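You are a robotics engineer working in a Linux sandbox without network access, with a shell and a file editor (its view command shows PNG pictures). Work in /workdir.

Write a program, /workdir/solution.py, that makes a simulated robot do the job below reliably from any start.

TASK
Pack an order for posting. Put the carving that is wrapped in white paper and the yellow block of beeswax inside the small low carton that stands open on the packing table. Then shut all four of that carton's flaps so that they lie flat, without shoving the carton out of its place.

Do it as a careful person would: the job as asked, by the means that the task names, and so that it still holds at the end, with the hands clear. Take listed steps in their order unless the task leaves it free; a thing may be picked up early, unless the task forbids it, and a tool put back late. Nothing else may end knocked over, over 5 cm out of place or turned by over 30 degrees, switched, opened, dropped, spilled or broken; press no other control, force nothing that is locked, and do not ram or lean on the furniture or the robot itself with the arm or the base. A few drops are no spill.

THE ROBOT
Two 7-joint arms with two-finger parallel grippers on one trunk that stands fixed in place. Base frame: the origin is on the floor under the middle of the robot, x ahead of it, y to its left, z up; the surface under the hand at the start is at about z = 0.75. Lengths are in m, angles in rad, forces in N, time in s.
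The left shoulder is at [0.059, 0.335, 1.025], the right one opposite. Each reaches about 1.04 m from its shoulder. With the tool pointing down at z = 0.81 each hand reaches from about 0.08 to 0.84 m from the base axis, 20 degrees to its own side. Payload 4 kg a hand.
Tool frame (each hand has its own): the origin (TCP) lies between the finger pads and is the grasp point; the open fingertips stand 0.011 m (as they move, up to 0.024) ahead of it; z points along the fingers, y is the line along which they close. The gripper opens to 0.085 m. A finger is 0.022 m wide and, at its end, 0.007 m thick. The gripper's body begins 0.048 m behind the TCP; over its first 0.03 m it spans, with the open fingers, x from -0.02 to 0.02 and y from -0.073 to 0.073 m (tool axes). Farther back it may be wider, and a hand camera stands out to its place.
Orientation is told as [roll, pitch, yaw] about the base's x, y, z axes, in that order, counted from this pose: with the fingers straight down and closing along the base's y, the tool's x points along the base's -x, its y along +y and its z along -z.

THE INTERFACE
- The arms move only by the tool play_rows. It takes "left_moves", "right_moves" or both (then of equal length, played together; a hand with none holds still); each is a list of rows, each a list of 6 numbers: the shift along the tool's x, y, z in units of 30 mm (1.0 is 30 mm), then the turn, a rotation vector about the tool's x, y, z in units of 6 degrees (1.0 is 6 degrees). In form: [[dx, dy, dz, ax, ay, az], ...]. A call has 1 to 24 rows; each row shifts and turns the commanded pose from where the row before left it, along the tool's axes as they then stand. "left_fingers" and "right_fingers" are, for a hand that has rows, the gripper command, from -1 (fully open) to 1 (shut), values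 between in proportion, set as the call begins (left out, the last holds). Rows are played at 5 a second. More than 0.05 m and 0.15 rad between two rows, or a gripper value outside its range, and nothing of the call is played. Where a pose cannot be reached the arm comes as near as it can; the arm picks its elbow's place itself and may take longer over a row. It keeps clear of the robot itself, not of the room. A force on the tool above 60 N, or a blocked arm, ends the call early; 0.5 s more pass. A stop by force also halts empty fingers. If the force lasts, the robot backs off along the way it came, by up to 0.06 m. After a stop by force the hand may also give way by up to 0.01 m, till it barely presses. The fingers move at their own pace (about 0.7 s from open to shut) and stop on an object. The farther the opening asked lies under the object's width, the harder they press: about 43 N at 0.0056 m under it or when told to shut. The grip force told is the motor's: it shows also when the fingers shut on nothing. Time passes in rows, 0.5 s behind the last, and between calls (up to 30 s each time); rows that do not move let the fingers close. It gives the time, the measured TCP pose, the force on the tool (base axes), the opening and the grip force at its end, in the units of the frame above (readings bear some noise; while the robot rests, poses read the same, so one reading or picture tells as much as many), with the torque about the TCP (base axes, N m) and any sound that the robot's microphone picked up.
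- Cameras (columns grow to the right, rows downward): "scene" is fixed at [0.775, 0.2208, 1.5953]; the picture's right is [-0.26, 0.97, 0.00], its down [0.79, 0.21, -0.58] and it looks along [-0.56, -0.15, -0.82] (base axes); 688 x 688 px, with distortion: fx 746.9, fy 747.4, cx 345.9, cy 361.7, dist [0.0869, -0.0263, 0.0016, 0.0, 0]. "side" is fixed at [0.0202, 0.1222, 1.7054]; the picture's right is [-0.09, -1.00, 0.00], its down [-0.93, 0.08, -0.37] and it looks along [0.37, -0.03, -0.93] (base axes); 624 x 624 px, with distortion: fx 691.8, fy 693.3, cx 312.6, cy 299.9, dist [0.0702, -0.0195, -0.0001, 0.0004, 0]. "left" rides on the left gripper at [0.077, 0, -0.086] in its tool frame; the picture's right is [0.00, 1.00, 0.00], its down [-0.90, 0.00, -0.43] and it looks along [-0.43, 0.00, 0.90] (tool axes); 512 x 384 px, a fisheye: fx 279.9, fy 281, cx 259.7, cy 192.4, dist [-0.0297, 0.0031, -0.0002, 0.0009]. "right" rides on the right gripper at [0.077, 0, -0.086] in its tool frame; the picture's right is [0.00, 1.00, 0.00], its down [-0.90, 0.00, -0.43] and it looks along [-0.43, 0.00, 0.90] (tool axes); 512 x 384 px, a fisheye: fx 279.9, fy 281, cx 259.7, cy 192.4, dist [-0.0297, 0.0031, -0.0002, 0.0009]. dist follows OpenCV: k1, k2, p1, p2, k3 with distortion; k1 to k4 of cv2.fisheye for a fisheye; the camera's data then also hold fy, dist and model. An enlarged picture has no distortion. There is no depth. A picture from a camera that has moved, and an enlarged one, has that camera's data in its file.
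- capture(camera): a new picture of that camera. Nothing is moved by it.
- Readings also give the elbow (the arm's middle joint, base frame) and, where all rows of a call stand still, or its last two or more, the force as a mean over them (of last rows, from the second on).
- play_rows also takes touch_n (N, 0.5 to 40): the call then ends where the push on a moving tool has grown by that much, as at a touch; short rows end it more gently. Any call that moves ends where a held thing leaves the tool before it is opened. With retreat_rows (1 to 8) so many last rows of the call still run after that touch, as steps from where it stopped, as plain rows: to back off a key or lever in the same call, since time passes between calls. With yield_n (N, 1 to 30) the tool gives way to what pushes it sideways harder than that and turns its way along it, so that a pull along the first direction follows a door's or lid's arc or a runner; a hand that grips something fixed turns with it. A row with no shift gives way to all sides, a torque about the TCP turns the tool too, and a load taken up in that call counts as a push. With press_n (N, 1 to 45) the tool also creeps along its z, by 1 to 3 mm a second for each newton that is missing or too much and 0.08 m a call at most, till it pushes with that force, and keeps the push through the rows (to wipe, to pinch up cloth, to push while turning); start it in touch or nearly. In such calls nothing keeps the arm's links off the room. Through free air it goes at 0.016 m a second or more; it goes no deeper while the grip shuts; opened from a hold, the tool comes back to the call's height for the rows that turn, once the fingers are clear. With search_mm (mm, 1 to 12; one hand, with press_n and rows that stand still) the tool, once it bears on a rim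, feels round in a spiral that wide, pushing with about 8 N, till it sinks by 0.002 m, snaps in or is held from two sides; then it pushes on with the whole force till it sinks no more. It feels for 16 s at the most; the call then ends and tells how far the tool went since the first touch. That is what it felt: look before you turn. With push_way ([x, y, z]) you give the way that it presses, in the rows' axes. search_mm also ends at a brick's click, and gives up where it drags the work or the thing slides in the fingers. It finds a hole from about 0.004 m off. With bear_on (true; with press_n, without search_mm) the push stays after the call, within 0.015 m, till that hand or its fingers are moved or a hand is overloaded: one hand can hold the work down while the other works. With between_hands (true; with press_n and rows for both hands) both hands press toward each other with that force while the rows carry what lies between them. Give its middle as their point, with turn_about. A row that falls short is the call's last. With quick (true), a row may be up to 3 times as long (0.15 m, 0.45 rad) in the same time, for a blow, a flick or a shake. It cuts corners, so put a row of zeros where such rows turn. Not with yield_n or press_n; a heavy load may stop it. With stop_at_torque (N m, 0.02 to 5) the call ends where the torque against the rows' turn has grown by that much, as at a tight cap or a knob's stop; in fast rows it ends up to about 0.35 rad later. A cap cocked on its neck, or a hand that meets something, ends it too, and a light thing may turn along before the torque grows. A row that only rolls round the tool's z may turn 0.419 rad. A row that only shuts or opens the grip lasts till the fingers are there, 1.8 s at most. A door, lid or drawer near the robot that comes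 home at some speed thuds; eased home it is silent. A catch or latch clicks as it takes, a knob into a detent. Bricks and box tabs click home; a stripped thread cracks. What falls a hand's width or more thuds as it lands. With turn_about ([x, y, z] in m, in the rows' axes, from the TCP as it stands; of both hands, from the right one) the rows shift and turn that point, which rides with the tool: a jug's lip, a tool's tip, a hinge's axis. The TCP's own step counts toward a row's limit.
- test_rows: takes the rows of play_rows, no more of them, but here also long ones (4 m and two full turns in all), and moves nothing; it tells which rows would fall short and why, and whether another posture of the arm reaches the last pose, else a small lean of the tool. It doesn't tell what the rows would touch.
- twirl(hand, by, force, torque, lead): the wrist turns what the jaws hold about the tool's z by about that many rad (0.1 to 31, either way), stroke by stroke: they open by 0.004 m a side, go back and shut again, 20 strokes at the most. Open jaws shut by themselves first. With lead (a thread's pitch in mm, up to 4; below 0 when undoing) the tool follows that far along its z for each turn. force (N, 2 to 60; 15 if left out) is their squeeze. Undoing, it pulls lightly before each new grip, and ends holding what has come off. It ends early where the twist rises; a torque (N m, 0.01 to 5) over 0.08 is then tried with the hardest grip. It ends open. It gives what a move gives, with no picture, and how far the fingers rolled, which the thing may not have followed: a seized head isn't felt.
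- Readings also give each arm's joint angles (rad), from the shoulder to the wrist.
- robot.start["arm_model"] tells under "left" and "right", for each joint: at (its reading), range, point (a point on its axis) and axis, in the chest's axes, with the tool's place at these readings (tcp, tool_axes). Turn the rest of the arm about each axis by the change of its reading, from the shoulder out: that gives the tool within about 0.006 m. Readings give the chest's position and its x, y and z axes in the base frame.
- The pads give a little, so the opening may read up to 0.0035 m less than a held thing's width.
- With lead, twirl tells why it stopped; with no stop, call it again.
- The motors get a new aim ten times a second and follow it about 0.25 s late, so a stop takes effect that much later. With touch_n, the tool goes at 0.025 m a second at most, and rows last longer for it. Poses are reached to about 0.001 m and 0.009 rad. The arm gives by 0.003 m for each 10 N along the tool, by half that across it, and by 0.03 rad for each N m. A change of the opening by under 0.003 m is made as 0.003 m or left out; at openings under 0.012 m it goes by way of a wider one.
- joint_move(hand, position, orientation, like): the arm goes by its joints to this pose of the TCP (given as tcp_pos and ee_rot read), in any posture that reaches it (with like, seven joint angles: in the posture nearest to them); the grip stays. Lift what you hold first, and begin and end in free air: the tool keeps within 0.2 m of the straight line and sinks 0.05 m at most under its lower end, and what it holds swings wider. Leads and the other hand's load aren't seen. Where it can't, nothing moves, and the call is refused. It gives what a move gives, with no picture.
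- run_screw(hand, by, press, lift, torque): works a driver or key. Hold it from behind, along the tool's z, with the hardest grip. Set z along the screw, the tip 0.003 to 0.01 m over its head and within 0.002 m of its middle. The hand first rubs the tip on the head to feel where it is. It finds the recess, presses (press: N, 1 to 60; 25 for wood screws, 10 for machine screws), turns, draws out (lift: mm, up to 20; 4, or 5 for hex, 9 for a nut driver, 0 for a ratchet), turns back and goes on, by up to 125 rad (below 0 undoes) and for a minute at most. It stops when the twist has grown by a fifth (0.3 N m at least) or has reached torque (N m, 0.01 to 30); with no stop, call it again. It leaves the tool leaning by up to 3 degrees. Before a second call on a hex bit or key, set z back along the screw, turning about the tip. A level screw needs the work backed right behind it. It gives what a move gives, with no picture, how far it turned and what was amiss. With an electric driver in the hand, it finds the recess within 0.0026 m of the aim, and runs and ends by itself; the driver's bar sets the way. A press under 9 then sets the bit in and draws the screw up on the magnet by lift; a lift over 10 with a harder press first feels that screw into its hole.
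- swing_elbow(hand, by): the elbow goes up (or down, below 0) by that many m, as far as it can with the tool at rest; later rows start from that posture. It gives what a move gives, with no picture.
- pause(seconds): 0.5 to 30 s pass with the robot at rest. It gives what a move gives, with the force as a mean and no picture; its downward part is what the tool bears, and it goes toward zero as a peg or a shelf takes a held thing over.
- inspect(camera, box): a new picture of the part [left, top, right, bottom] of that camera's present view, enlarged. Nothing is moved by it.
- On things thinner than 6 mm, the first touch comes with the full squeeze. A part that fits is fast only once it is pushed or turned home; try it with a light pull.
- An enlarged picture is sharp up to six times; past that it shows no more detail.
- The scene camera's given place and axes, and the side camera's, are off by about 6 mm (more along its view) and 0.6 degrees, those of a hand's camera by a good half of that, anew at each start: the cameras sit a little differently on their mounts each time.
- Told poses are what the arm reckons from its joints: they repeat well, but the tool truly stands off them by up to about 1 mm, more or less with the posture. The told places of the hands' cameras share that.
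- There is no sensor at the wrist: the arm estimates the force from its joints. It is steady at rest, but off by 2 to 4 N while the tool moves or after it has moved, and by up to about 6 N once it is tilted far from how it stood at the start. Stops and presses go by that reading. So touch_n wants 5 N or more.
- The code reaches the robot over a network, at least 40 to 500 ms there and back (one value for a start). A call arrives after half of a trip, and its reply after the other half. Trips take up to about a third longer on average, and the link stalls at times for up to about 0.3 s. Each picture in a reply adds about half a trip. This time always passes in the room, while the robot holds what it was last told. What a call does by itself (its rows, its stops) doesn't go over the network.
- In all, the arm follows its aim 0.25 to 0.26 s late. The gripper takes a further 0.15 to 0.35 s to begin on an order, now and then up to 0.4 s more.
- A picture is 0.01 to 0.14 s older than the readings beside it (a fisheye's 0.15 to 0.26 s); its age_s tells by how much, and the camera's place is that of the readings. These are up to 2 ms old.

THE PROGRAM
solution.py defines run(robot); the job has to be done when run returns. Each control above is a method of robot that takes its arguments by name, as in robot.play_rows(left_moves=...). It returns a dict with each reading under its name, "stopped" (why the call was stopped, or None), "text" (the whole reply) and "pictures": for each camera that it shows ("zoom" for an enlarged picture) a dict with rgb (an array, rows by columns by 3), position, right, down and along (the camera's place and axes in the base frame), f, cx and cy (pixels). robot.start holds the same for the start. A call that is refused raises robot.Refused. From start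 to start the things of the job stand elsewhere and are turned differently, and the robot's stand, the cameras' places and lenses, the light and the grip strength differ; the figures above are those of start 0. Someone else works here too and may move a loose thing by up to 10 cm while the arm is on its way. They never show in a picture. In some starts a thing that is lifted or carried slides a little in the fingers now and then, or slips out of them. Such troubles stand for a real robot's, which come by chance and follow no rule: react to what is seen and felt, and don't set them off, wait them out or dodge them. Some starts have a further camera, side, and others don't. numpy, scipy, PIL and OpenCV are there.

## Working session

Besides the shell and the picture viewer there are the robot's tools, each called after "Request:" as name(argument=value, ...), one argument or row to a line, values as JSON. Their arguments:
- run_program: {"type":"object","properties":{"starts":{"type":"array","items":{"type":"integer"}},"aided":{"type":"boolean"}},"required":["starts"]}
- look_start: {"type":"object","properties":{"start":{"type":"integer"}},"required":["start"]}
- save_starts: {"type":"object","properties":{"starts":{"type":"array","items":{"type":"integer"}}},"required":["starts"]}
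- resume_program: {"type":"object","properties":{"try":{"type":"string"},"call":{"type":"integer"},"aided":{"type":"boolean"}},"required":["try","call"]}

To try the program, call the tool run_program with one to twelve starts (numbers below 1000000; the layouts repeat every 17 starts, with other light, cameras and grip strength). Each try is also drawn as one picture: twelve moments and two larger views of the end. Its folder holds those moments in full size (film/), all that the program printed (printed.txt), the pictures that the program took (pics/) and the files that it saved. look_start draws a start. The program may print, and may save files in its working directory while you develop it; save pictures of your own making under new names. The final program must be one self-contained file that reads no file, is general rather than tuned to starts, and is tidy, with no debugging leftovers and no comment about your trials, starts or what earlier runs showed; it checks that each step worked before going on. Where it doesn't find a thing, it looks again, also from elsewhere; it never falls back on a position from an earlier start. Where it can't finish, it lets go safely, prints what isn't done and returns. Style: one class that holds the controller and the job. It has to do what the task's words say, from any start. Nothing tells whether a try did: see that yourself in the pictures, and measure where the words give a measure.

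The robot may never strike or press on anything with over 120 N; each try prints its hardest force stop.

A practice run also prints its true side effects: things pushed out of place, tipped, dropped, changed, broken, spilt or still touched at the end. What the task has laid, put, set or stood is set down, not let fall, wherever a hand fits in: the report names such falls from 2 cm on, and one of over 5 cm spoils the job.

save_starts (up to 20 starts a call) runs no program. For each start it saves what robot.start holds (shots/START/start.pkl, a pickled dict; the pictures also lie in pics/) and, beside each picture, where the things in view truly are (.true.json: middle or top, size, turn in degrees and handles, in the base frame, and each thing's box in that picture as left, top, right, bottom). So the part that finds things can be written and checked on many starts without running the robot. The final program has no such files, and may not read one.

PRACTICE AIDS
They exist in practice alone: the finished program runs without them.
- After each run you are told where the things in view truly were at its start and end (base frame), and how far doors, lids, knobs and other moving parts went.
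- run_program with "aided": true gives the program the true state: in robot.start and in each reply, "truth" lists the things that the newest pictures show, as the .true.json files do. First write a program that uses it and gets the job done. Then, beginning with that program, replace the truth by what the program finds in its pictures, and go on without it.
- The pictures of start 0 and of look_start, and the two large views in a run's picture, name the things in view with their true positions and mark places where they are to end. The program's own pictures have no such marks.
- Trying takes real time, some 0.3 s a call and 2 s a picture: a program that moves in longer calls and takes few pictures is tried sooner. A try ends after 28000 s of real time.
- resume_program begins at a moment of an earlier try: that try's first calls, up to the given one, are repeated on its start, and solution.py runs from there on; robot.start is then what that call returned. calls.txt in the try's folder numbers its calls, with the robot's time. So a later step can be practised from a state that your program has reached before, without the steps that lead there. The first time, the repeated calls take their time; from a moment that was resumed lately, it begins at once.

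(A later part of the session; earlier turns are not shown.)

View /workdir/dev/m1.png

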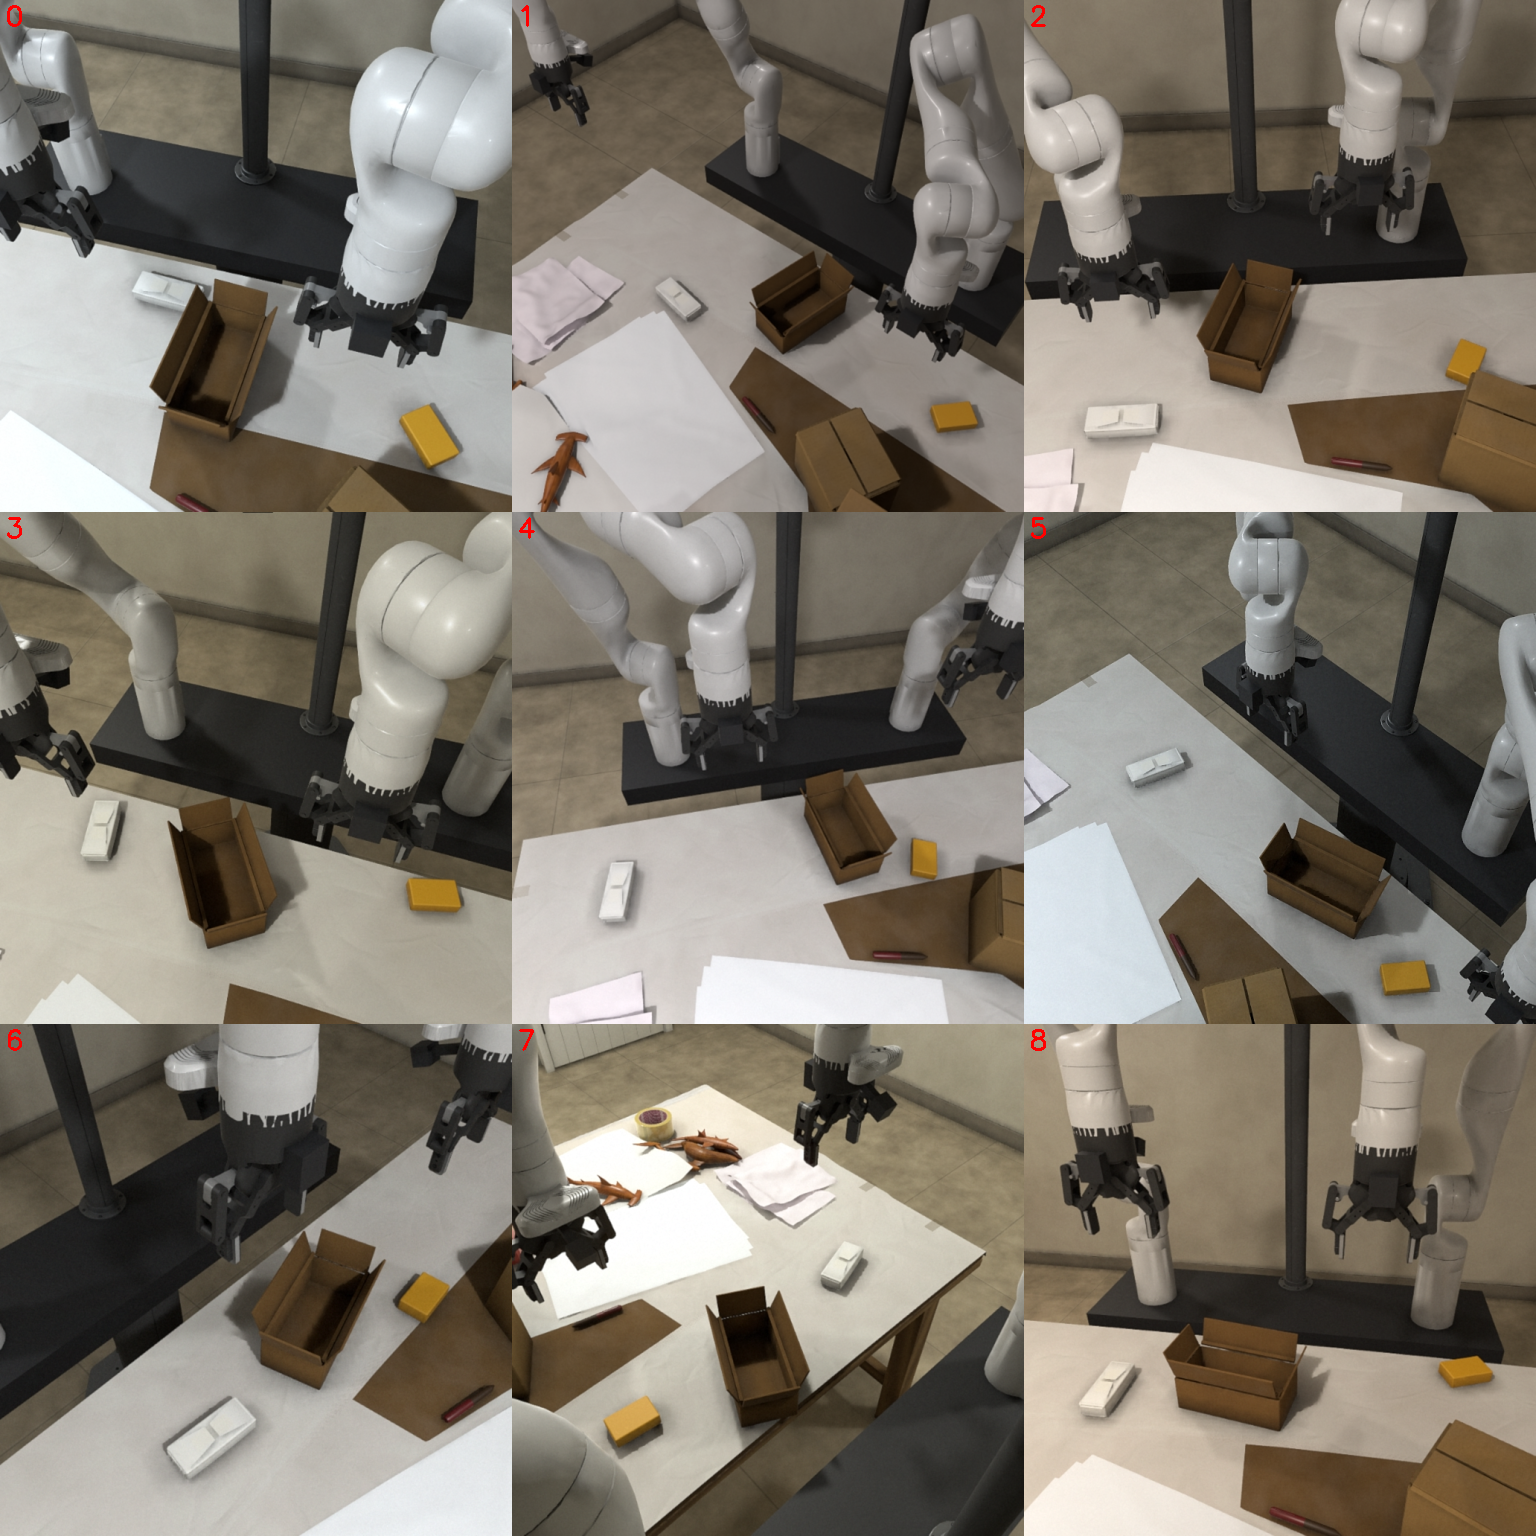

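View /workdir/dev/m2.png

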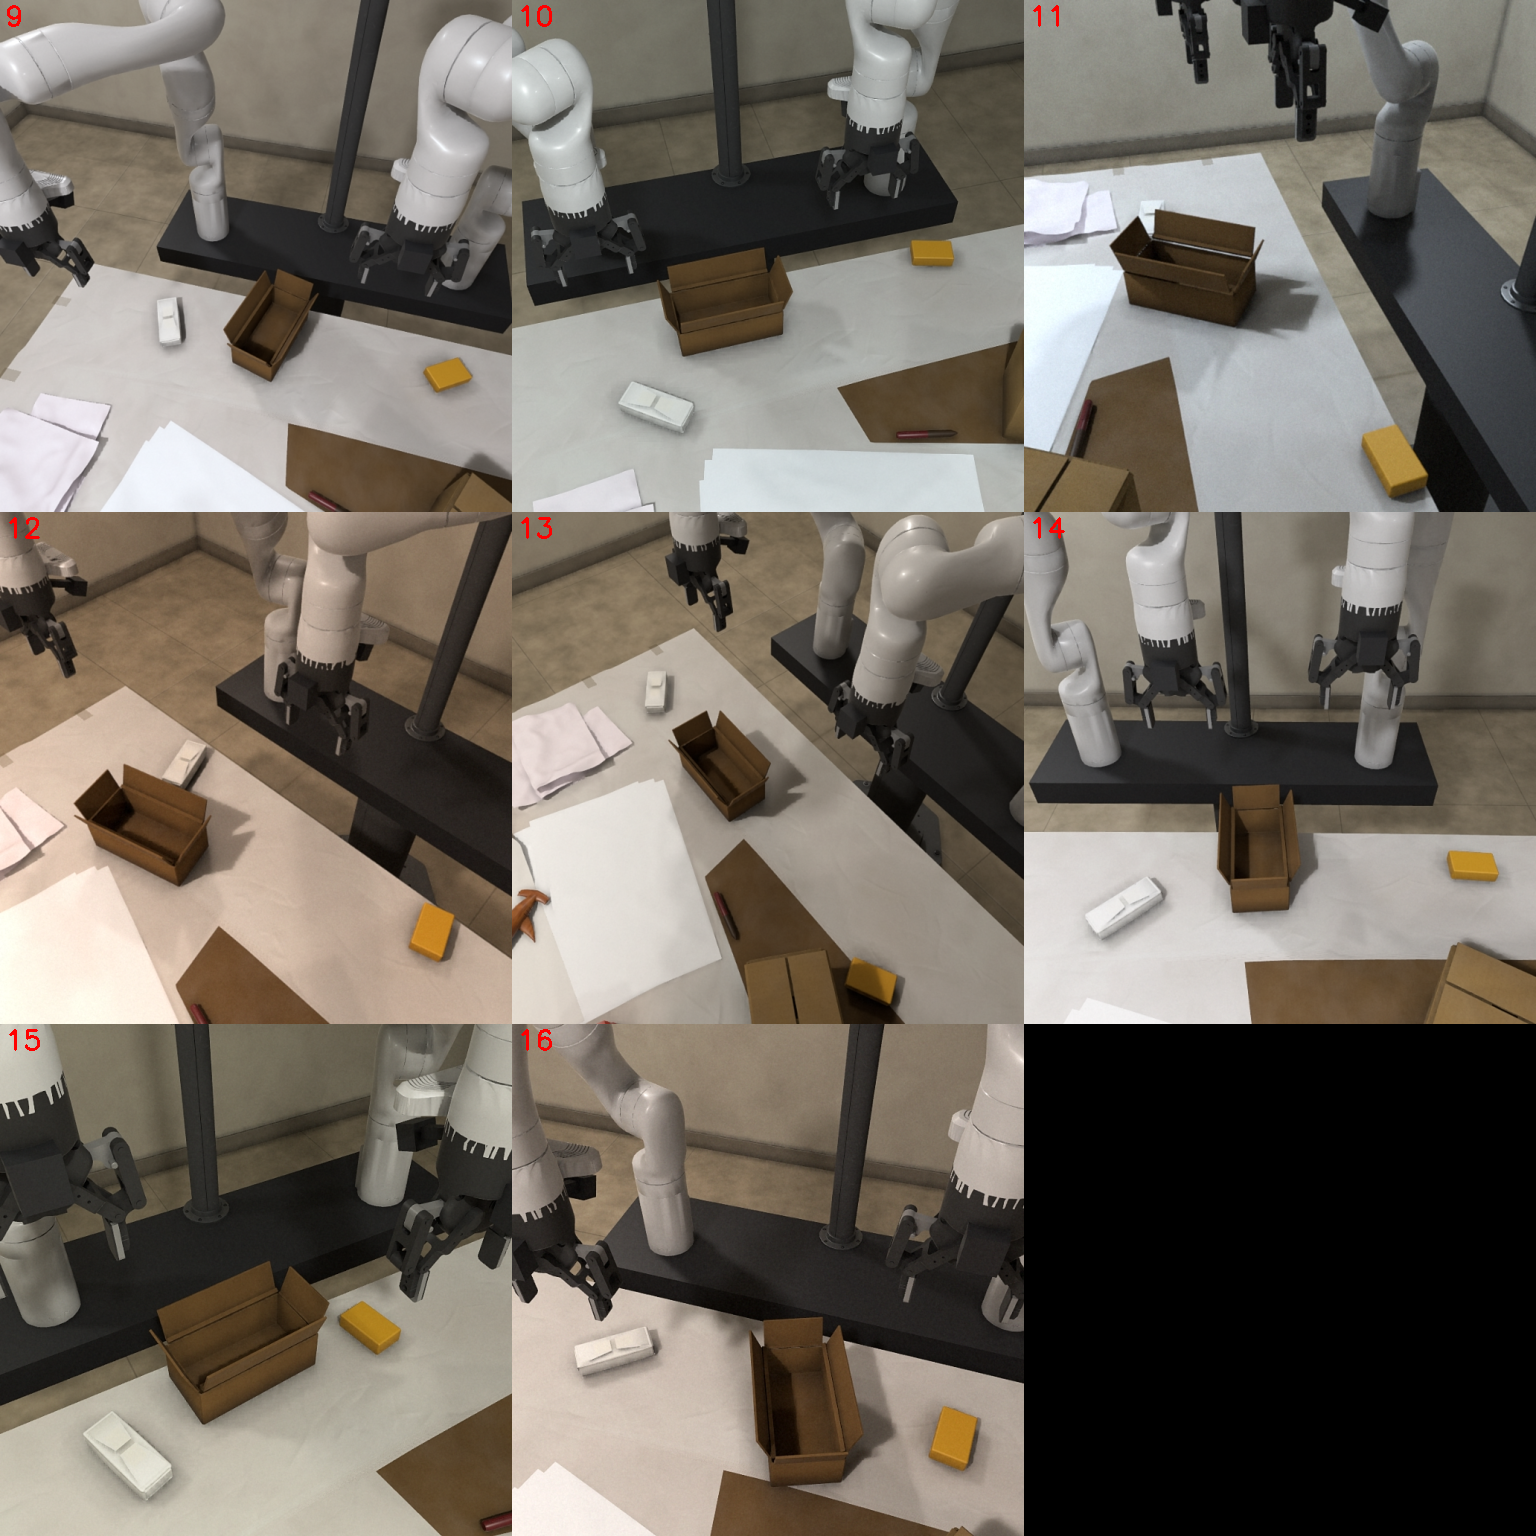

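View /workdir/dev/m3.png

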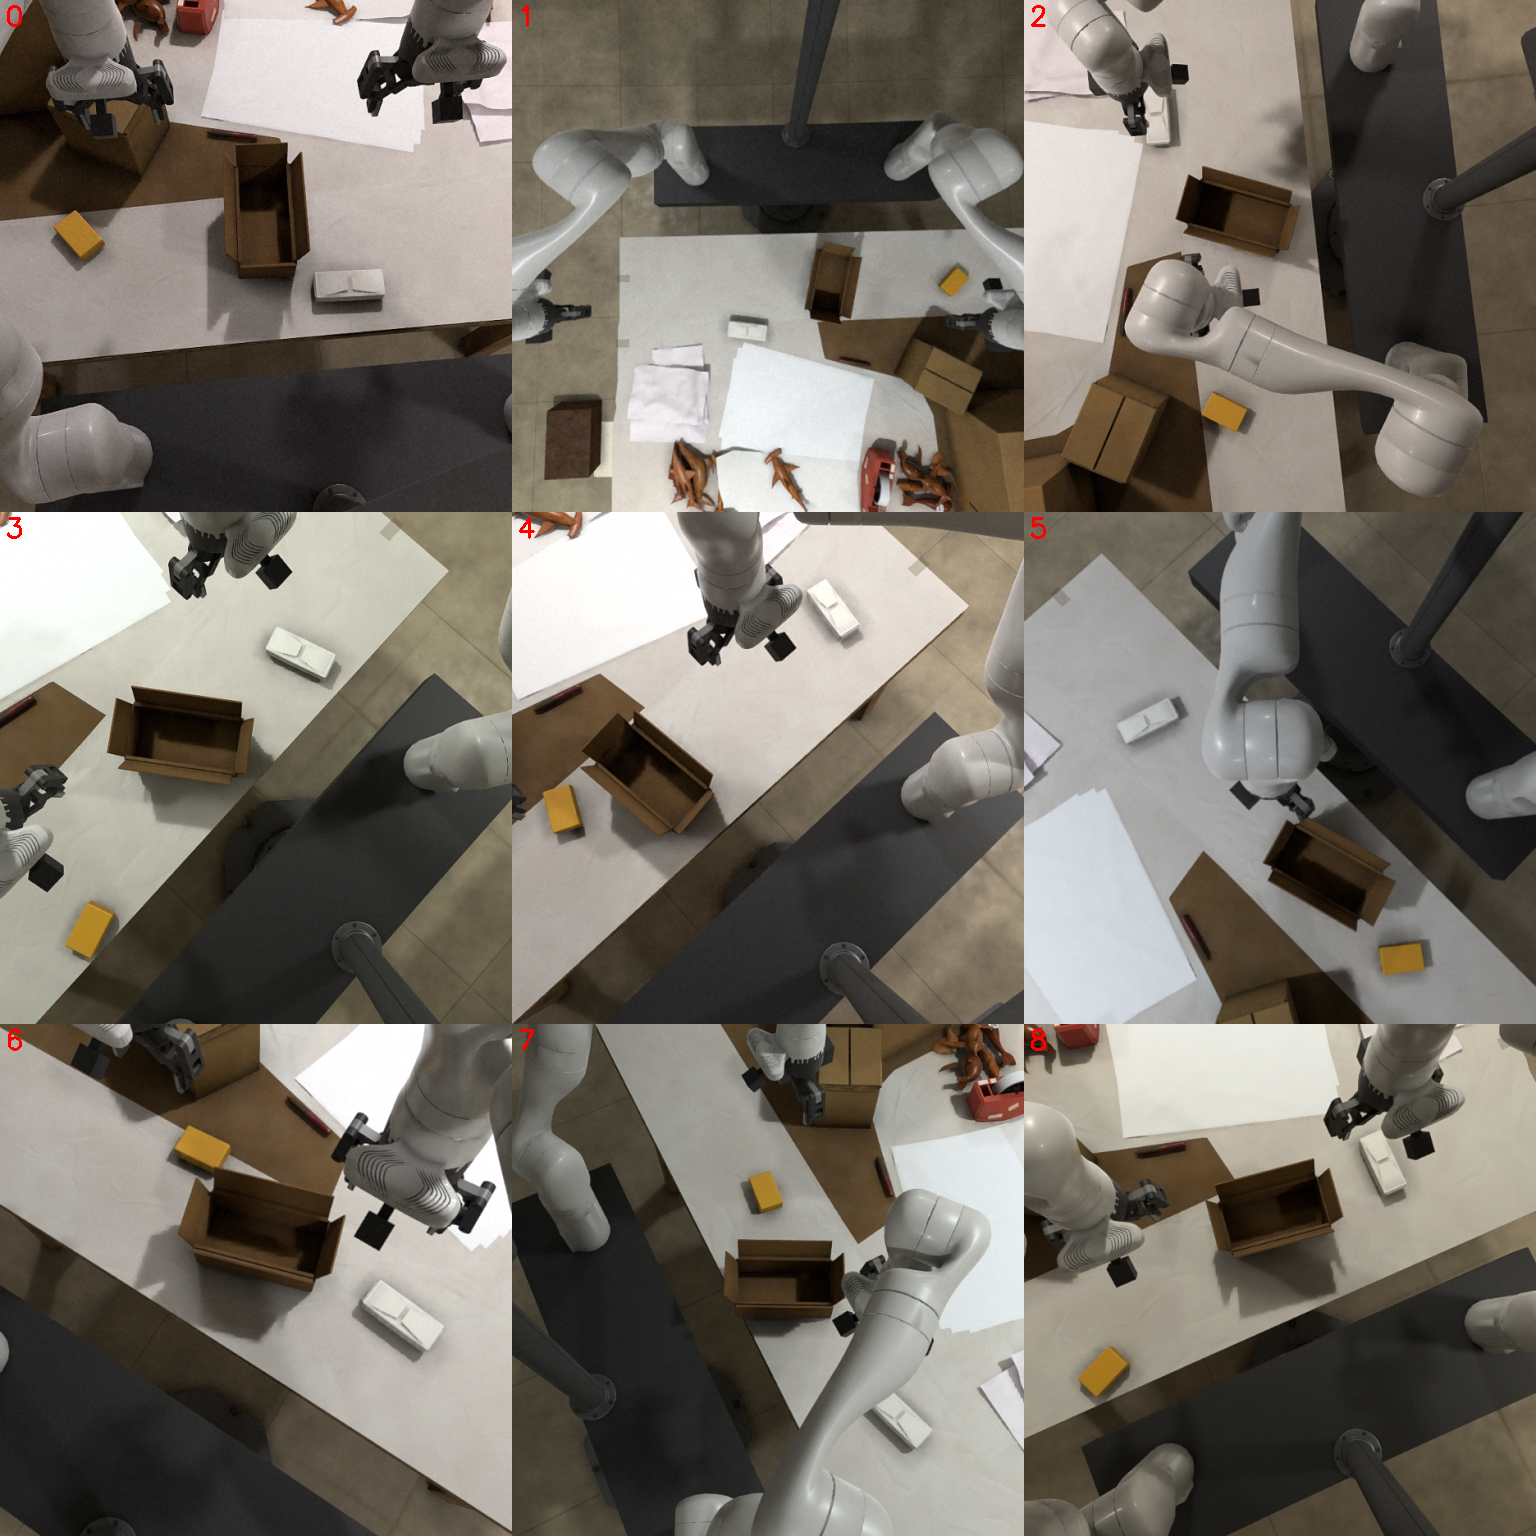

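```bash
cd /workdir; cat > dev/base.py <<'E'
import numpy as np
from scipy.spatial.transform import Rotation as Rot
R0=np.diag([-1.,1.,-1.])
def rot_of(rpy): return Rot.from_euler('xyz',rpy).as_matrix()@R0
def down(yaw): return rot_of([0,0,yaw])
class B:
    def __init__(s,robot):
        s.r=robot; s.last=robot.start; s.truth={}; s.note(robot.start)
    def note(s,o):
        if 'left_tcp_pos' in o: s.last=o
        tr=o.get('truth')
        if tr is not None:
            if isinstance(tr,dict): tr=tr.get('things',tr)
            for t in tr: s.truth[t['name']+('_top' if 'top' in t else '')]=t
        return o
    def pose(s,h): return np.array(s.last[h+'_tcp_pos']),rot_of(s.last[h+'_ee_rot'])
    def rows(s,h,way,step=0.04,turn=0.14):
        p,R=s.pose(h); rows=[]
        for q,Q in way:
            q=np.array(q,float); Q=R if Q is None else Q
            rv=Rot.from_matrix(R.T@Q).as_rotvec()
            n=max(1,int(np.ceil(max(np.linalg.norm(q-p)/step,np.linalg.norm(rv)/turn))))
            d=(q-p)/n
            for i in range(n):
                rows.append(list(R.T@d/0.03)+list(rv/n/np.radians(6)))
                R=R@Rot.from_rotvec(rv/n).as_matrix()
            p=q
        return [[float(v) for v in r] for r in rows]
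    def go(s,h,way,fingers=None,step=0.04,**kw):
        rows=s.rows(h,way,step)
        for i in range(0,len(rows),24):
            a={h+'_moves':rows[i:i+24]}
            if fingers is not None: a[h+'_fingers']=fingers
            o=s.note(s.r.play_rows(**a,**kw))
            if o['stopped']: print('STOP',o['stopped']); break
        return o
    def grip(s,h,f,n=1):
        return s.note(s.r.play_rows(**{h+'_moves':[[0]*6]*n,h+'_fingers':f}))
    def cap(s,c): return s.note(s.r.capture(camera=c))
    def carton(s):
        t=s.truth['flat table carton']; a=np.radians(t['yaw'])
        return np.array(t['centre'][:2]+[0.]),np.array([np.cos(a),np.sin(a),0]),np.array([-np.sin(a),np.cos(a),0]),a
    def flaps(s):
        return [s.truth.get('flat table carton %s flap'%k,{}).get('now') for k in('first short','second short','front long','back long')],s.truth['flat table carton']['centre'],s.truth['flat table carton']['yaw'],s.truth['flat table carton']['tilt']
E
cat > solution.py <<'E'
import sys; sys.path.insert(0,'/workdir/dev')
exec(open('/workdir/dev/base.py').read())
def run(robot):
    b=B(robot)
    print(type(robot.start['truth']), [m for m in dir(robot) if not m.startswith('_')])
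    c,u,v,a=b.carton(); Z=np.array([0,0,1.])
    h='left'; R=down(a+np.pi/2)
    o=b.go(h,[(c+0.14*u+0.98*Z,R)],fingers=1)
    print(o.keys()); print(o['text']); print(list(o['pictures']))
    print(c+0.14*u+0.98*Z,a+np.pi/2)
    b.go(h,[(c+0.14*u+0.87*Z,R)])
    b.cap('side'); print(b.flaps())
    for s_,z in [(0.11,0.87),(0.09,0.87),(0.075,0.87),(0.065,0.865),(0.065,0.855),(0.065,0.85),(0.065,0.845),(0.065,0.87),(0.065,0.92)]:
        o=b.go(h,[(c+s_*u+z*Z,R)],step=0.008)
        b.cap('side'); print(s_,z,o['left_tcp_pos'],o['left_force'],b.flaps())
    b.note(robot.pause(seconds=5)); b.cap('side'); print(b.flaps())
E
```

```text
(no output)
```

Request:
run_program(
  starts=[0],
  aided=true,
)

```text
start 0: the program ran to its end; ended at 24 s after 23 calls; force stops 0; side effects: none; picture: runs/002_start0/film.png
truly, at the start (base frame, m): carving wrapped in paper middle [0.299, -0.065, 0.766], turned 88.0 degrees; flat table carton top [0.425, 0.07, 0.753], turned -3.0 degrees; beeswax block middle [0.438, 0.402, 0.762], turned 38.0 degrees; flat table carton first short flap middle [0.322, 0.075, 0.841], turned to 110.0 degrees (shut 0.0, open 110.0); flat table carton second short flap middle [0.528, 0.065, 0.841], turned to 110.0 degrees (shut 0.0, open 110.0); flat table carton front long flap middle [0.422, 0.012, 0.846], turned to 110.0 degrees (shut 0.0, open 110.0); flat table carton back long flap middle [0.428, 0.128, 0.846], turned to 110.0 degrees (shut 0.0, open 110.0); tall table carton first short flap middle [0.62, 0.287, 0.894], turned to -0.0 degrees (shut 0.0, open 110.0); tall table carton back long flap middle [0.613, 0.341, 0.899], turned to -0.0 degrees (shut 0.0, open 110.0); tall table carton front long flap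 middle [0.669, 0.311, 0.899], turned to -0.0 degrees (shut 0.0, open 110.0); tall table carton second short flap middle [0.662, 0.365, 0.894], turned to -0.0 degrees (shut 0.0, open 110.0); tall table carton middle [0.641, 0.326, 0.821], turned 61.0 degrees; flat table carton middle [0.425, 0.07, 0.783], turned -3.0 degrees; dark red pen middle [0.627, 0.113, 0.757], turned 78.0 degrees
truly, at the end (base frame, m): carving wrapped in paper middle [0.299, -0.065, 0.766], turned 88.0 degrees; flat table carton top [0.423, 0.07, 0.753], turned -3.0 degrees; beeswax block middle [0.438, 0.402, 0.762], turned 38.0 degrees; flat table carton first short flap middle [0.32, 0.075, 0.841], turned to 110.0 degrees (shut 0.0, open 110.0); flat table carton second short flap middle [0.494, 0.067, 0.819], turned to 1.2 degrees (shut 0.0, open 110.0); flat table carton front long flap middle [0.421, 0.012, 0.846], turned to 110.0 degrees (shut 0.0, open 110.0); flat table carton back long flap middle [0.426, 0.128, 0.846], turned to 110.0 degrees (shut 0.0, open 110.0); flat table carton middle [0.423, 0.07, 0.783], turned -3.0 degrees; dark red pen middle [0.627, 0.113, 0.757], turned 78.0 degrees; tall table carton first short flap middle [0.62, 0.287, 0.894], turned to -0.0 degrees (shut 0.0, open 110.0); tall table carton back long flap middle [0.613, 0.341, 0.899], turned to -0.0 degrees (shut 0.0, open 110.0); tall table carton front long flap middle [0.669, 0.311, 0.899], turned to -0.0 degrees (shut 0.0, open 110.0); tall table carton middle [0.641, 0.326, 0.821], turned 61.0 degrees; white wrapping sheet middle [0.747, -0.069, 0.751], its own corners [[0.817, -0.309, 0.751], [0.936, 0.094, 0.751], [0.677, 0.171, 0.752], [0.558, -0.232, 0.75]], 100% lying open; tall table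 carton second short flap middle [0.662, 0.365, 0.894], turned to -0.0 degrees (shut 0.0, open 110.0); white wrapping sheet middle [0.756, -0.078, 0.751], its own corners [[0.836, -0.314, 0.751], [0.938, 0.093, 0.751], [0.676, 0.158, 0.751], [0.574, -0.249, 0.75]], 100% lying open
truly, parts that move: flat table carton first short flap turns from 0 (shut) to 110 (open) degrees: 110 at the start, 110 to 110 on the way, 110 at the end; flat table carton second short flap turns from 0 (shut) to 110 (open) degrees: 110 at the start, 1.2 to 110 on the way, 1.2 at the end; flat table carton front long flap turns from 0 (shut) to 110 (open) degrees: 110 at the start, 110 to 110 on the way, 110 at the end; flat table carton back long flap turns from 0 (shut) to 110 (open) degrees: 110 at the start, 110 to 110 on the way, 110 at the end; tall table carton first short flap turns from 0 (shut) to 110 (open) degrees: -0 at the start, -0 to -0 on the way, -0 at the end; tall table carton back long flap turns from 0 (shut) to 110 (open) degrees: -0 at the start, -0 to -0 on the way, -0 at the end; tall table carton front long flap turns from 0 (shut) to 110 (open) degrees: -0 at the start, -0 to -0 on the way, -0 at the end; tall table carton second short flap turns from 0 (shut) to 110 (open) degrees: -0 at the start, -0 to -0 on the way, -0 at the end
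<class 'list'> ['Refused', 'start']
dict_keys(['stopped', 'text', 't', 'left_tcp_pos', 'left_ee_rot', 'left_force', 'left_moment', 'left_width', 'left_gripper_force', 'left_joint angles', 'left_elbow', 'right_tcp_pos', 'right_ee_rot', 'right_force', 'right_moment', 'right_width', 'right_gripper_force', 'right_joint angles', 'right_elbow', "left joints allow a turn about the tool's z of", 'chest position', 'chest axes', 'truth', 'pictures'])
t: 2.9
left_tcp_pos: [0.565, 0.0622, 0.9801]
left_ee_rot: [0.004, -0.005, 1.524]
left_force: [-0.3, -1.1, 0.9]
left_moment: [0.17, 0.0, -0.01]
left_width: 0.0
left_gripper_force: 30.8
left_joint angles: [0.436, 0.686, -0.105, 1.084, 0.07, 1.379, 1.087]
left_elbow: [0.304, 0.2234, 1.3508]
right_tcp_pos: [0.4447, -0.1185, 1.0834]
right_ee_rot: [0.0, 0.0, -0.002]
right_force: [-1.0, -0.1, -0.1]
right_moment: [0.05, -0.32, -0.07]
right_width: 0.0851
right_gripper_force: 0.0
right_joint angles: [0.143, 0.353, -0.529, 1.358, 0.176, 1.478, 2.478]
right_elbow: [0.202, -0.316, 1.421]
left joints allow a turn about the tool's z of: [2.269, -4.712]
chest position: [0.0, -0.0001, 1.0247]
chest axes: [[1.0, 0.0, 0.0], [0.0, 1.0, 0.0], [0.0, 0.0, 1.0]]
[]
[0.56480813 0.06267297 0.98      ] 1.5184364492350666
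([110.0, 110.0, 110.0, 110.0], [0.425, 0.07, 0.783], -3.0, 0)
0.11 0.87 [0.5348, 0.0642, 0.8692] [1.7, -0.2, 0.2] ([110.0, 90.8, 110.0, 110.0], [0.425, 0.07, 0.783], -3.0, 0)
0.09 0.87 [0.5153, 0.0651, 0.8705] [1.4, -0.2, 0.4] ([110.0, 63.9, 110.0, 110.0], [0.424, 0.07, 0.783], -3.0, 0)
0.075 0.87 [0.4997, 0.0658, 0.8699] [1.1, -0.4, 0.5] ([110.0, 46.7, 110.0, 110.0], [0.423, 0.07, 0.783], -3.0, 0)
0.065 0.865 [0.4902, 0.067, 0.865] [1.6, -0.9, 0.5] ([110.0, 31.9, 110.0, 110.0], [0.423, 0.07, 0.783], -3.0, 0)
0.065 0.855 [0.4896, 0.0664, 0.8544] [0.9, 0.0, 1.4] ([110.0, 17.4, 110.0, 110.0], [0.423, 0.07, 0.783], -3.0, 0)
0.065 0.85 [0.4902, 0.0662, 0.8502] [1.0, -0.6, 0.7] ([110.0, 10.5, 110.0, 110.0], [0.423, 0.07, 0.783], -3.0, 0)
0.065 0.845 [0.4899, 0.0672, 0.8447] [1.3, -1.7, 1.7] ([110.0, 1.2, 110.0, 110.0], [0.423, 0.07, 0.783], -3.0, 0)
0.065 0.87 [0.4897, 0.0667, 0.8706] [1.1, -0.4, -0.5] ([110.0, 1.2, 110.0, 110.0], [0.423, 0.07, 0.783], -3.0, 0)
0.065 0.92 [0.4899, 0.0668, 0.92] [1.7, -0.5, -0.6] ([110.0, 1.2, 110.0, 110.0], [0.423, 0.07, 0.783], -3.0, 0)
([110.0, 1.2, 110.0, 110.0], [0.423, 0.07, 0.783], -3.0, 0)
```

View /workdir/runs/002_start0/film.png

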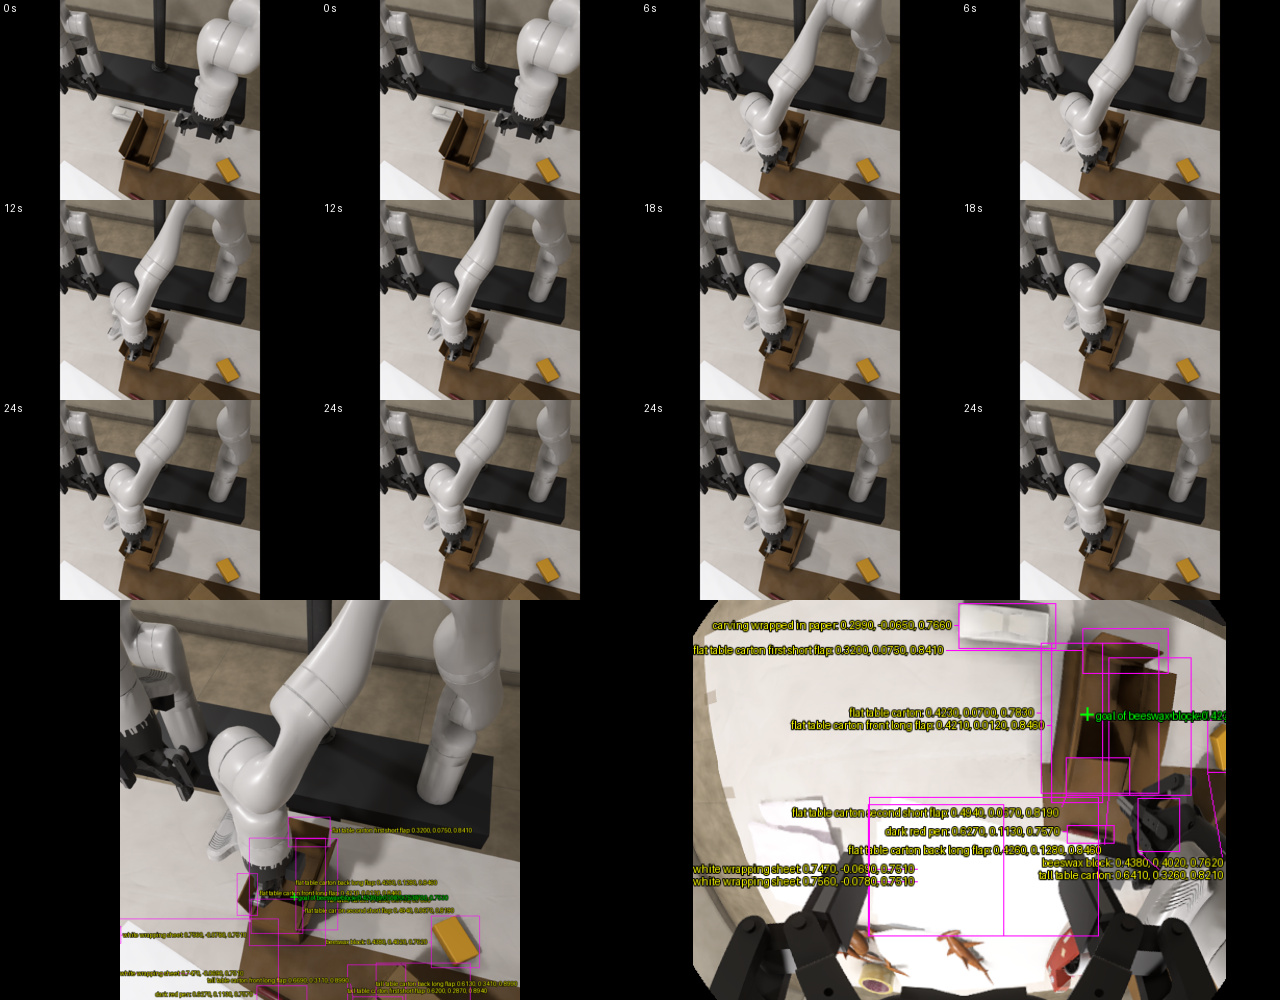

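```bash
cd /workdir; ls -R runs/002_start0 | head -80; cat runs/002_start0/calls.txt | cut -c1-200
```

```text
runs/002_start0:
calls.txt
film
film.png
pics
printed.txt
solution.py

runs/002_start0/film:
00_0s.png
01_0s.png
02_6s.png
03_6s.png
04_12s.png
05_12s.png
06_18s.png
07_18s.png
08_24s.png
09_24s.png
10_24s.png
11_24s.png

runs/002_start0/pics:
000_left.json
000_left.png
000_right.json
000_right.png
000_scene.json
000_scene.png
000_side.json
000_side.png
003_side.json
003_side.png
006_side.json
006_side.png
008_side.json
008_side.png
010_side.json
010_side.png
012_side.json
012_side.png
015_side.json
015_side.png
017_side.json
017_side.png
019_side.json
019_side.png
021_side.json
021_side.png
024_side.json
024_side.png
027_side.json
027_side.png
1 2.9 s play_rows
2 4.2 s play_rows
3 4.5 s capture
4 6.1 s play_rows
5 6.2 s capture
6 7.5 s play_rows
7 7.8 s capture
8 8.9 s play_rows
9 9.1 s capture
10 10.2 s play_rows
11 10.4 s capture
12 11.6 s play_rows
13 11.7 s capture
14 12.7 s play_rows
15 12.9 s capture
16 13.8 s play_rows
17 14.0 s capture
18 15.6 s play_rows
19 15.8 s capture
20 17.9 s play_rows
21 18.1 s capture
22 23.9 s pause
23 24.0 s capture
```

```bash
cd /workdir; cat > solution.py <<'E'
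exec(open('/workdir/dev/base.py').read())
def run(robot):
    b=B(robot)
    c,u,v,a=b.carton(); Z=np.array([0,0,1.])
    for box in ([150,350,420,620],):
        robot.inspect(camera='scene',box=box)
    robot.inspect(camera='side',box=[240,160,420,340])
    robot.inspect(camera='side',box=[370,290,490,410])
    t=b.truth['carving wrapped in paper']; p=np.array(t['centre'][:2]+[0]); ya=np.radians(t['yaw'])-np.pi
    h='right'; R=down(ya)
    b.go('left',[([0.45,0.45,1.05],None)])
    b.go(h,[(p+0.95*Z,R)],fingers=-1)
    b.cap('right')
    b.go(h,[(p+0.795*Z,R)])
    o=b.grip(h,1); print(o['right_width'],o['right_gripper_force'])
    o=b.go(h,[(p+0.95*Z,R)]); print(o['right_force'])
    b.cap('right')
    R=down(a)
    b.go(h,[(c+0.95*Z,R)])
    b.cap('right')
    for z in [0.88,0.85,0.84,0.83,0.825,0.82,0.815,0.81,0.805,0.80,0.795]:
        o=b.go(h,[(c+z*Z,R)],step=0.01,touch_n=6)
        b.cap('scene'); print(z,o['right_tcp_pos'],o['right_force'],b.flaps(),b.truth['carving wrapped in paper']['centre'])
        if z in (0.83,0.81): robot.inspect(camera='scene',box=[150,350,420,620]); b.cap('left')
        if o['stopped']: break
    robot.inspect(camera='scene',box=[150,350,420,620])
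    o=b.grip(h,-0.3); print(o['right_width'],o['right_force'])
    b.cap('scene');print(b.flaps(),b.truth['carving wrapped in paper']['centre'])
    b.go(h,[(c+0.95*Z,R)])
    b.cap('right');print(b.flaps(),b.truth['carving wrapped in paper']['centre'])
E
```

```text
(no output)
```

Request:
run_program(
  starts=[0],
  aided=true,
)

```text
start 0: the program ran to its end; ended at 36 s after 43 calls; force stops 0; side effects: none; picture: runs/003_start0/film.png
truly, at the start (base frame, m): carving wrapped in paper middle [0.299, -0.065, 0.766], turned 88.0 degrees; flat table carton top [0.425, 0.07, 0.753], turned -3.0 degrees; beeswax block middle [0.438, 0.402, 0.762], turned 38.0 degrees; flat table carton first short flap middle [0.322, 0.075, 0.841], turned to 110.0 degrees (shut 0.0, open 110.0); flat table carton second short flap middle [0.528, 0.065, 0.841], turned to 110.0 degrees (shut 0.0, open 110.0); flat table carton front long flap middle [0.422, 0.012, 0.846], turned to 110.0 degrees (shut 0.0, open 110.0); flat table carton back long flap middle [0.428, 0.128, 0.846], turned to 110.0 degrees (shut 0.0, open 110.0); tall table carton first short flap middle [0.62, 0.287, 0.894], turned to -0.0 degrees (shut 0.0, open 110.0); tall table carton back long flap middle [0.613, 0.341, 0.899], turned to -0.0 degrees (shut 0.0, open 110.0); tall table carton front long flap middle [0.669, 0.311, 0.899], turned to -0.0 degrees (shut 0.0, open 110.0); tall table carton second short flap middle [0.662, 0.365, 0.894], turned to -0.0 degrees (shut 0.0, open 110.0); tall table carton middle [0.641, 0.326, 0.821], turned 61.0 degrees; flat table carton middle [0.425, 0.07, 0.783], turned -3.0 degrees; dark red pen middle [0.627, 0.113, 0.757],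 turned 78.0 degrees
truly, at the end (base frame, m): carving wrapped in paper middle [0.424, 0.07, 0.77], turned 177.0 degrees; flat table carton top [0.425, 0.07, 0.753], turned -3.0 degrees; beeswax block middle [0.438, 0.402, 0.762], turned 38.0 degrees; flat table carton first short flap middle [0.322, 0.075, 0.841], turned to 110.0 degrees (shut 0.0, open 110.0); flat table carton second short flap middle [0.528, 0.065, 0.841], turned to 110.0 degrees (shut 0.0, open 110.0); flat table carton front long flap middle [0.421, -0.001, 0.833], turned to 154.6 degrees (shut 0.0, open 110.0); flat table carton back long flap middle [0.429, 0.142, 0.833], turned to 155.1 degrees (shut 0.0, open 110.0); flat table carton middle [0.425, 0.07, 0.783], turned -3.0 degrees; tall table carton back long flap middle [0.613, 0.341, 0.899], turned to -0.0 degrees (shut 0.0, open 110.0); tall table carton second short flap middle [0.662, 0.365, 0.894], turned to -0.0 degrees (shut 0.0, open 110.0); dark red pen middle [0.627, 0.113, 0.757], turned 78.0 degrees; tall table carton first short flap middle [0.62, 0.287, 0.894], turned to -0.0 degrees (shut 0.0, open 110.0); tall table carton front long flap middle [0.669, 0.311, 0.899], turned to -0.0 degrees (shut 0.0, open 110.0); tall table carton middle [0.641, 0.326, 0.821], turned 61.0 degrees; white wrapping sheet middle [0.747, -0.069, 0.751], its own corners [[0.817, -0.309, 0.751], [0.936, 0.094, 0.751], [0.677, 0.171, 0.752], [0.558, -0.232, 0.75]], 100% lying open; white wrapping sheet middle [0.756, -0.078, 0.751], its own corners [[0.836, -0.314, 0.751], [0.938, 0.093, 0.751], [0.676, 0.158, 0.751], [0.574, -0.249, 0.75]], 100% lying open
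truly, parts that move: flat table carton first short flap turns from 0 (shut) to 110 (open) degrees: 110 at the start, 110 to 110 on the way, 110 at the end; flat table carton second short flap turns from 0 (shut) to 110 (open) degrees: 110 at the start, 110 to 110 on the way, 110 at the end; flat table carton front long flap turns from 0 (shut) to 110 (open) degrees: 110 at the start, 110 to 154.6 on the way, 154.6 at the end; flat table carton back long flap turns from 0 (shut) to 110 (open) degrees: 110 at the start, 110 to 155.1 on the way, 155.1 at the end; tall table carton first short flap turns from 0 (shut) to 110 (open) degrees: -0 at the start, -0 to -0 on the way, -0 at the end; tall table carton back long flap turns from 0 (shut) to 110 (open) degrees: -0 at the start, -0 to -0 on the way, -0 at the end; tall table carton front long flap turns from 0 (shut) to 110 (open) degrees: -0 at the start, -0 to -0 on the way, -0 at the end; tall table carton second short flap turns from 0 (shut) to 110 (open) degrees: -0 at the start, -0 to -0 on the way, -0 at the end
0.0502 42.8
[-0.6, 0.3, -1.7]
0.88 [0.4261, 0.07, 0.8802] [1.4, 1.0, -1.0] ([110.0, 110.0, 110.0, 110.0], [0.425, 0.07, 0.783], -3.0, 0) [0.425, 0.07, 0.85]
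0.85 [0.4246, 0.0697, 0.8501] [-0.8, 0.7, -2.2] ([110.0, 110.0, 110.0, 110.0], [0.425, 0.07, 0.783], -3.0, 0) [0.424, 0.07, 0.821]
0.84 [0.425, 0.07, 0.839] [0.7, 1.2, -2.2] ([110.0, 110.0, 110.0, 110.0], [0.425, 0.07, 0.783], -3.0, 0) [0.424, 0.07, 0.81]
0.83 [0.4253, 0.0707, 0.8308] [1.8, -0.7, -0.1] ([110.0, 110.0, 110.0, 110.0], [0.425, 0.07, 0.783], -3.0, 0) [0.425, 0.07, 0.801]
0.825 [0.4253, 0.0696, 0.8247] [1.4, 0.8, 1.2] ([110.0, 110.0, 110.0, 110.0], [0.425, 0.07, 0.783], -3.0, 0) [0.424, 0.07, 0.795]
0.82 [0.4247, 0.0697, 0.8208] [0.0, -0.1, 1.5] ([110.0, 110.0, 110.0, 110.0], [0.425, 0.07, 0.783], -3.0, 0) [0.424, 0.07, 0.791]
0.815 [0.4248, 0.07, 0.8145] [-1.4, -0.5, -1.8] ([110.0, 110.0, 112.7, 112.4], [0.425, 0.07, 0.783], -3.0, 0) [0.424, 0.07, 0.785]
0.81 [0.4251, 0.0703, 0.81] [-0.8, -0.2, -0.9] ([110.0, 110.0, 119.2, 120.4], [0.425, 0.07, 0.783], -3.0, 0) [0.424, 0.07, 0.78]
0.805 [0.4253, 0.0704, 0.8054] [-0.5, -0.4, 0.1] ([110.0, 110.0, 130.5, 135.0], [0.425, 0.07, 0.783], -3.0, 0) [0.424, 0.07, 0.776]
0.8 [0.4251, 0.0697, 0.8025] [-1.0, -1.8, 4.2] ([110.0, 110.0, 154.3, 153.1], [0.425, 0.07, 0.783], -3.0, 0) [0.424, 0.07, 0.773]
STOP stopped in row 1 (right hand): the force on the tool changed by as much as was asked; the commanded pose now lies on the row's line, as far along as the tool got
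0.795 [0.425, 0.0696, 0.8025] [-1.9, -1.1, 0.5] ([110.0, 110.0, 154.3, 154.9], [0.425, 0.07, 0.783], -3.0, 0) [0.424, 0.07, 0.773]
0.0561 [-1.0, -0.1, 0.3]
([110.0, 110.0, 154.6, 155.1], [0.425, 0.07, 0.783], -3.0, 0) [0.424, 0.07, 0.77]
([110.0, 110.0, 154.6, 155.1], [0.425, 0.07, 0.783], -3.0, 0) [0.424, 0.07, 0.77]
```

```bash
cd /workdir; ls runs/003_start0/pics/*.png | tr '\n' ' '; cat > dev/tile.py <<'E'
import sys,cv2,numpy as np,os
out=sys.argv[1]; n=int(sys.argv[2]); w=int(sys.argv[3]); ims=[]
for f in sys.argv[4:]:
    im=cv2.imread(f); im=cv2.resize(im,(w,int(w*im.shape[0]/im.shape[1])),interpolation=cv2.INTER_AREA if w<im.shape[1] else cv2.INTER_CUBIC)
    cv2.putText(im,'/'.join(f.split('/')[-3::2])[-34:],(5,16),0,0.5,(0,0,255),1); ims.append(im)
rows=[]
for k in range(0,len(ims),n):
    r=ims[k:k+n]; h=max(i.shape[0] for i in r)
    r=[np.pad(i,((0,h-i.shape[0]),(0,0),(0,0))) for i in r]
    while len(r)<n: r.append(np.zeros_like(r[0]))
    rows.append(np.hstack(r))
cv2.imwrite(out,np.vstack(rows))
E
python3 dev/tile.py dev/t.png 3 600 runs/003_start0/pics/*zoom*.png;  python3 dev/tile.py dev/t2.png 3 600 runs/003_start0/pics/0*_right.png runs/003_start0/pics/0*_left.png
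```

```text
runs/003_start0/pics/000_left.png runs/003_start0/pics/000_right.png runs/003_start0/pics/000_scene.png runs/003_start0/pics/000_side.png runs/003_start0/pics/001_zoom.png runs/003_start0/pics/002_zoom.png runs/003_start0/pics/003_zoom.png runs/003_start0/pics/007_right.png runs/003_start0/pics/012_right.png runs/003_start0/pics/014_right.png runs/003_start0/pics/017_scene.png runs/003_start0/pics/019_scene.png runs/003_start0/pics/021_scene.png runs/003_start0/pics/023_scene.png runs/003_start0/pics/024_zoom.png runs/003_start0/pics/025_left.png runs/003_start0/pics/027_scene.png runs/003_start0/pics/029_scene.png runs/003_start0/pics/031_scene.png runs/003_start0/pics/033_scene.png runs/003_start0/pics/034_zoom.png runs/003_start0/pics/035_left.png runs/003_start0/pics/037_scene.png runs/003_start0/pics/039_scene.png runs/003_start0/pics/041_scene.png runs/003_start0/pics/042_zoom.png runs/003_start0/pics/044_scene.png runs/003_start0/pics/046_right.png 
```

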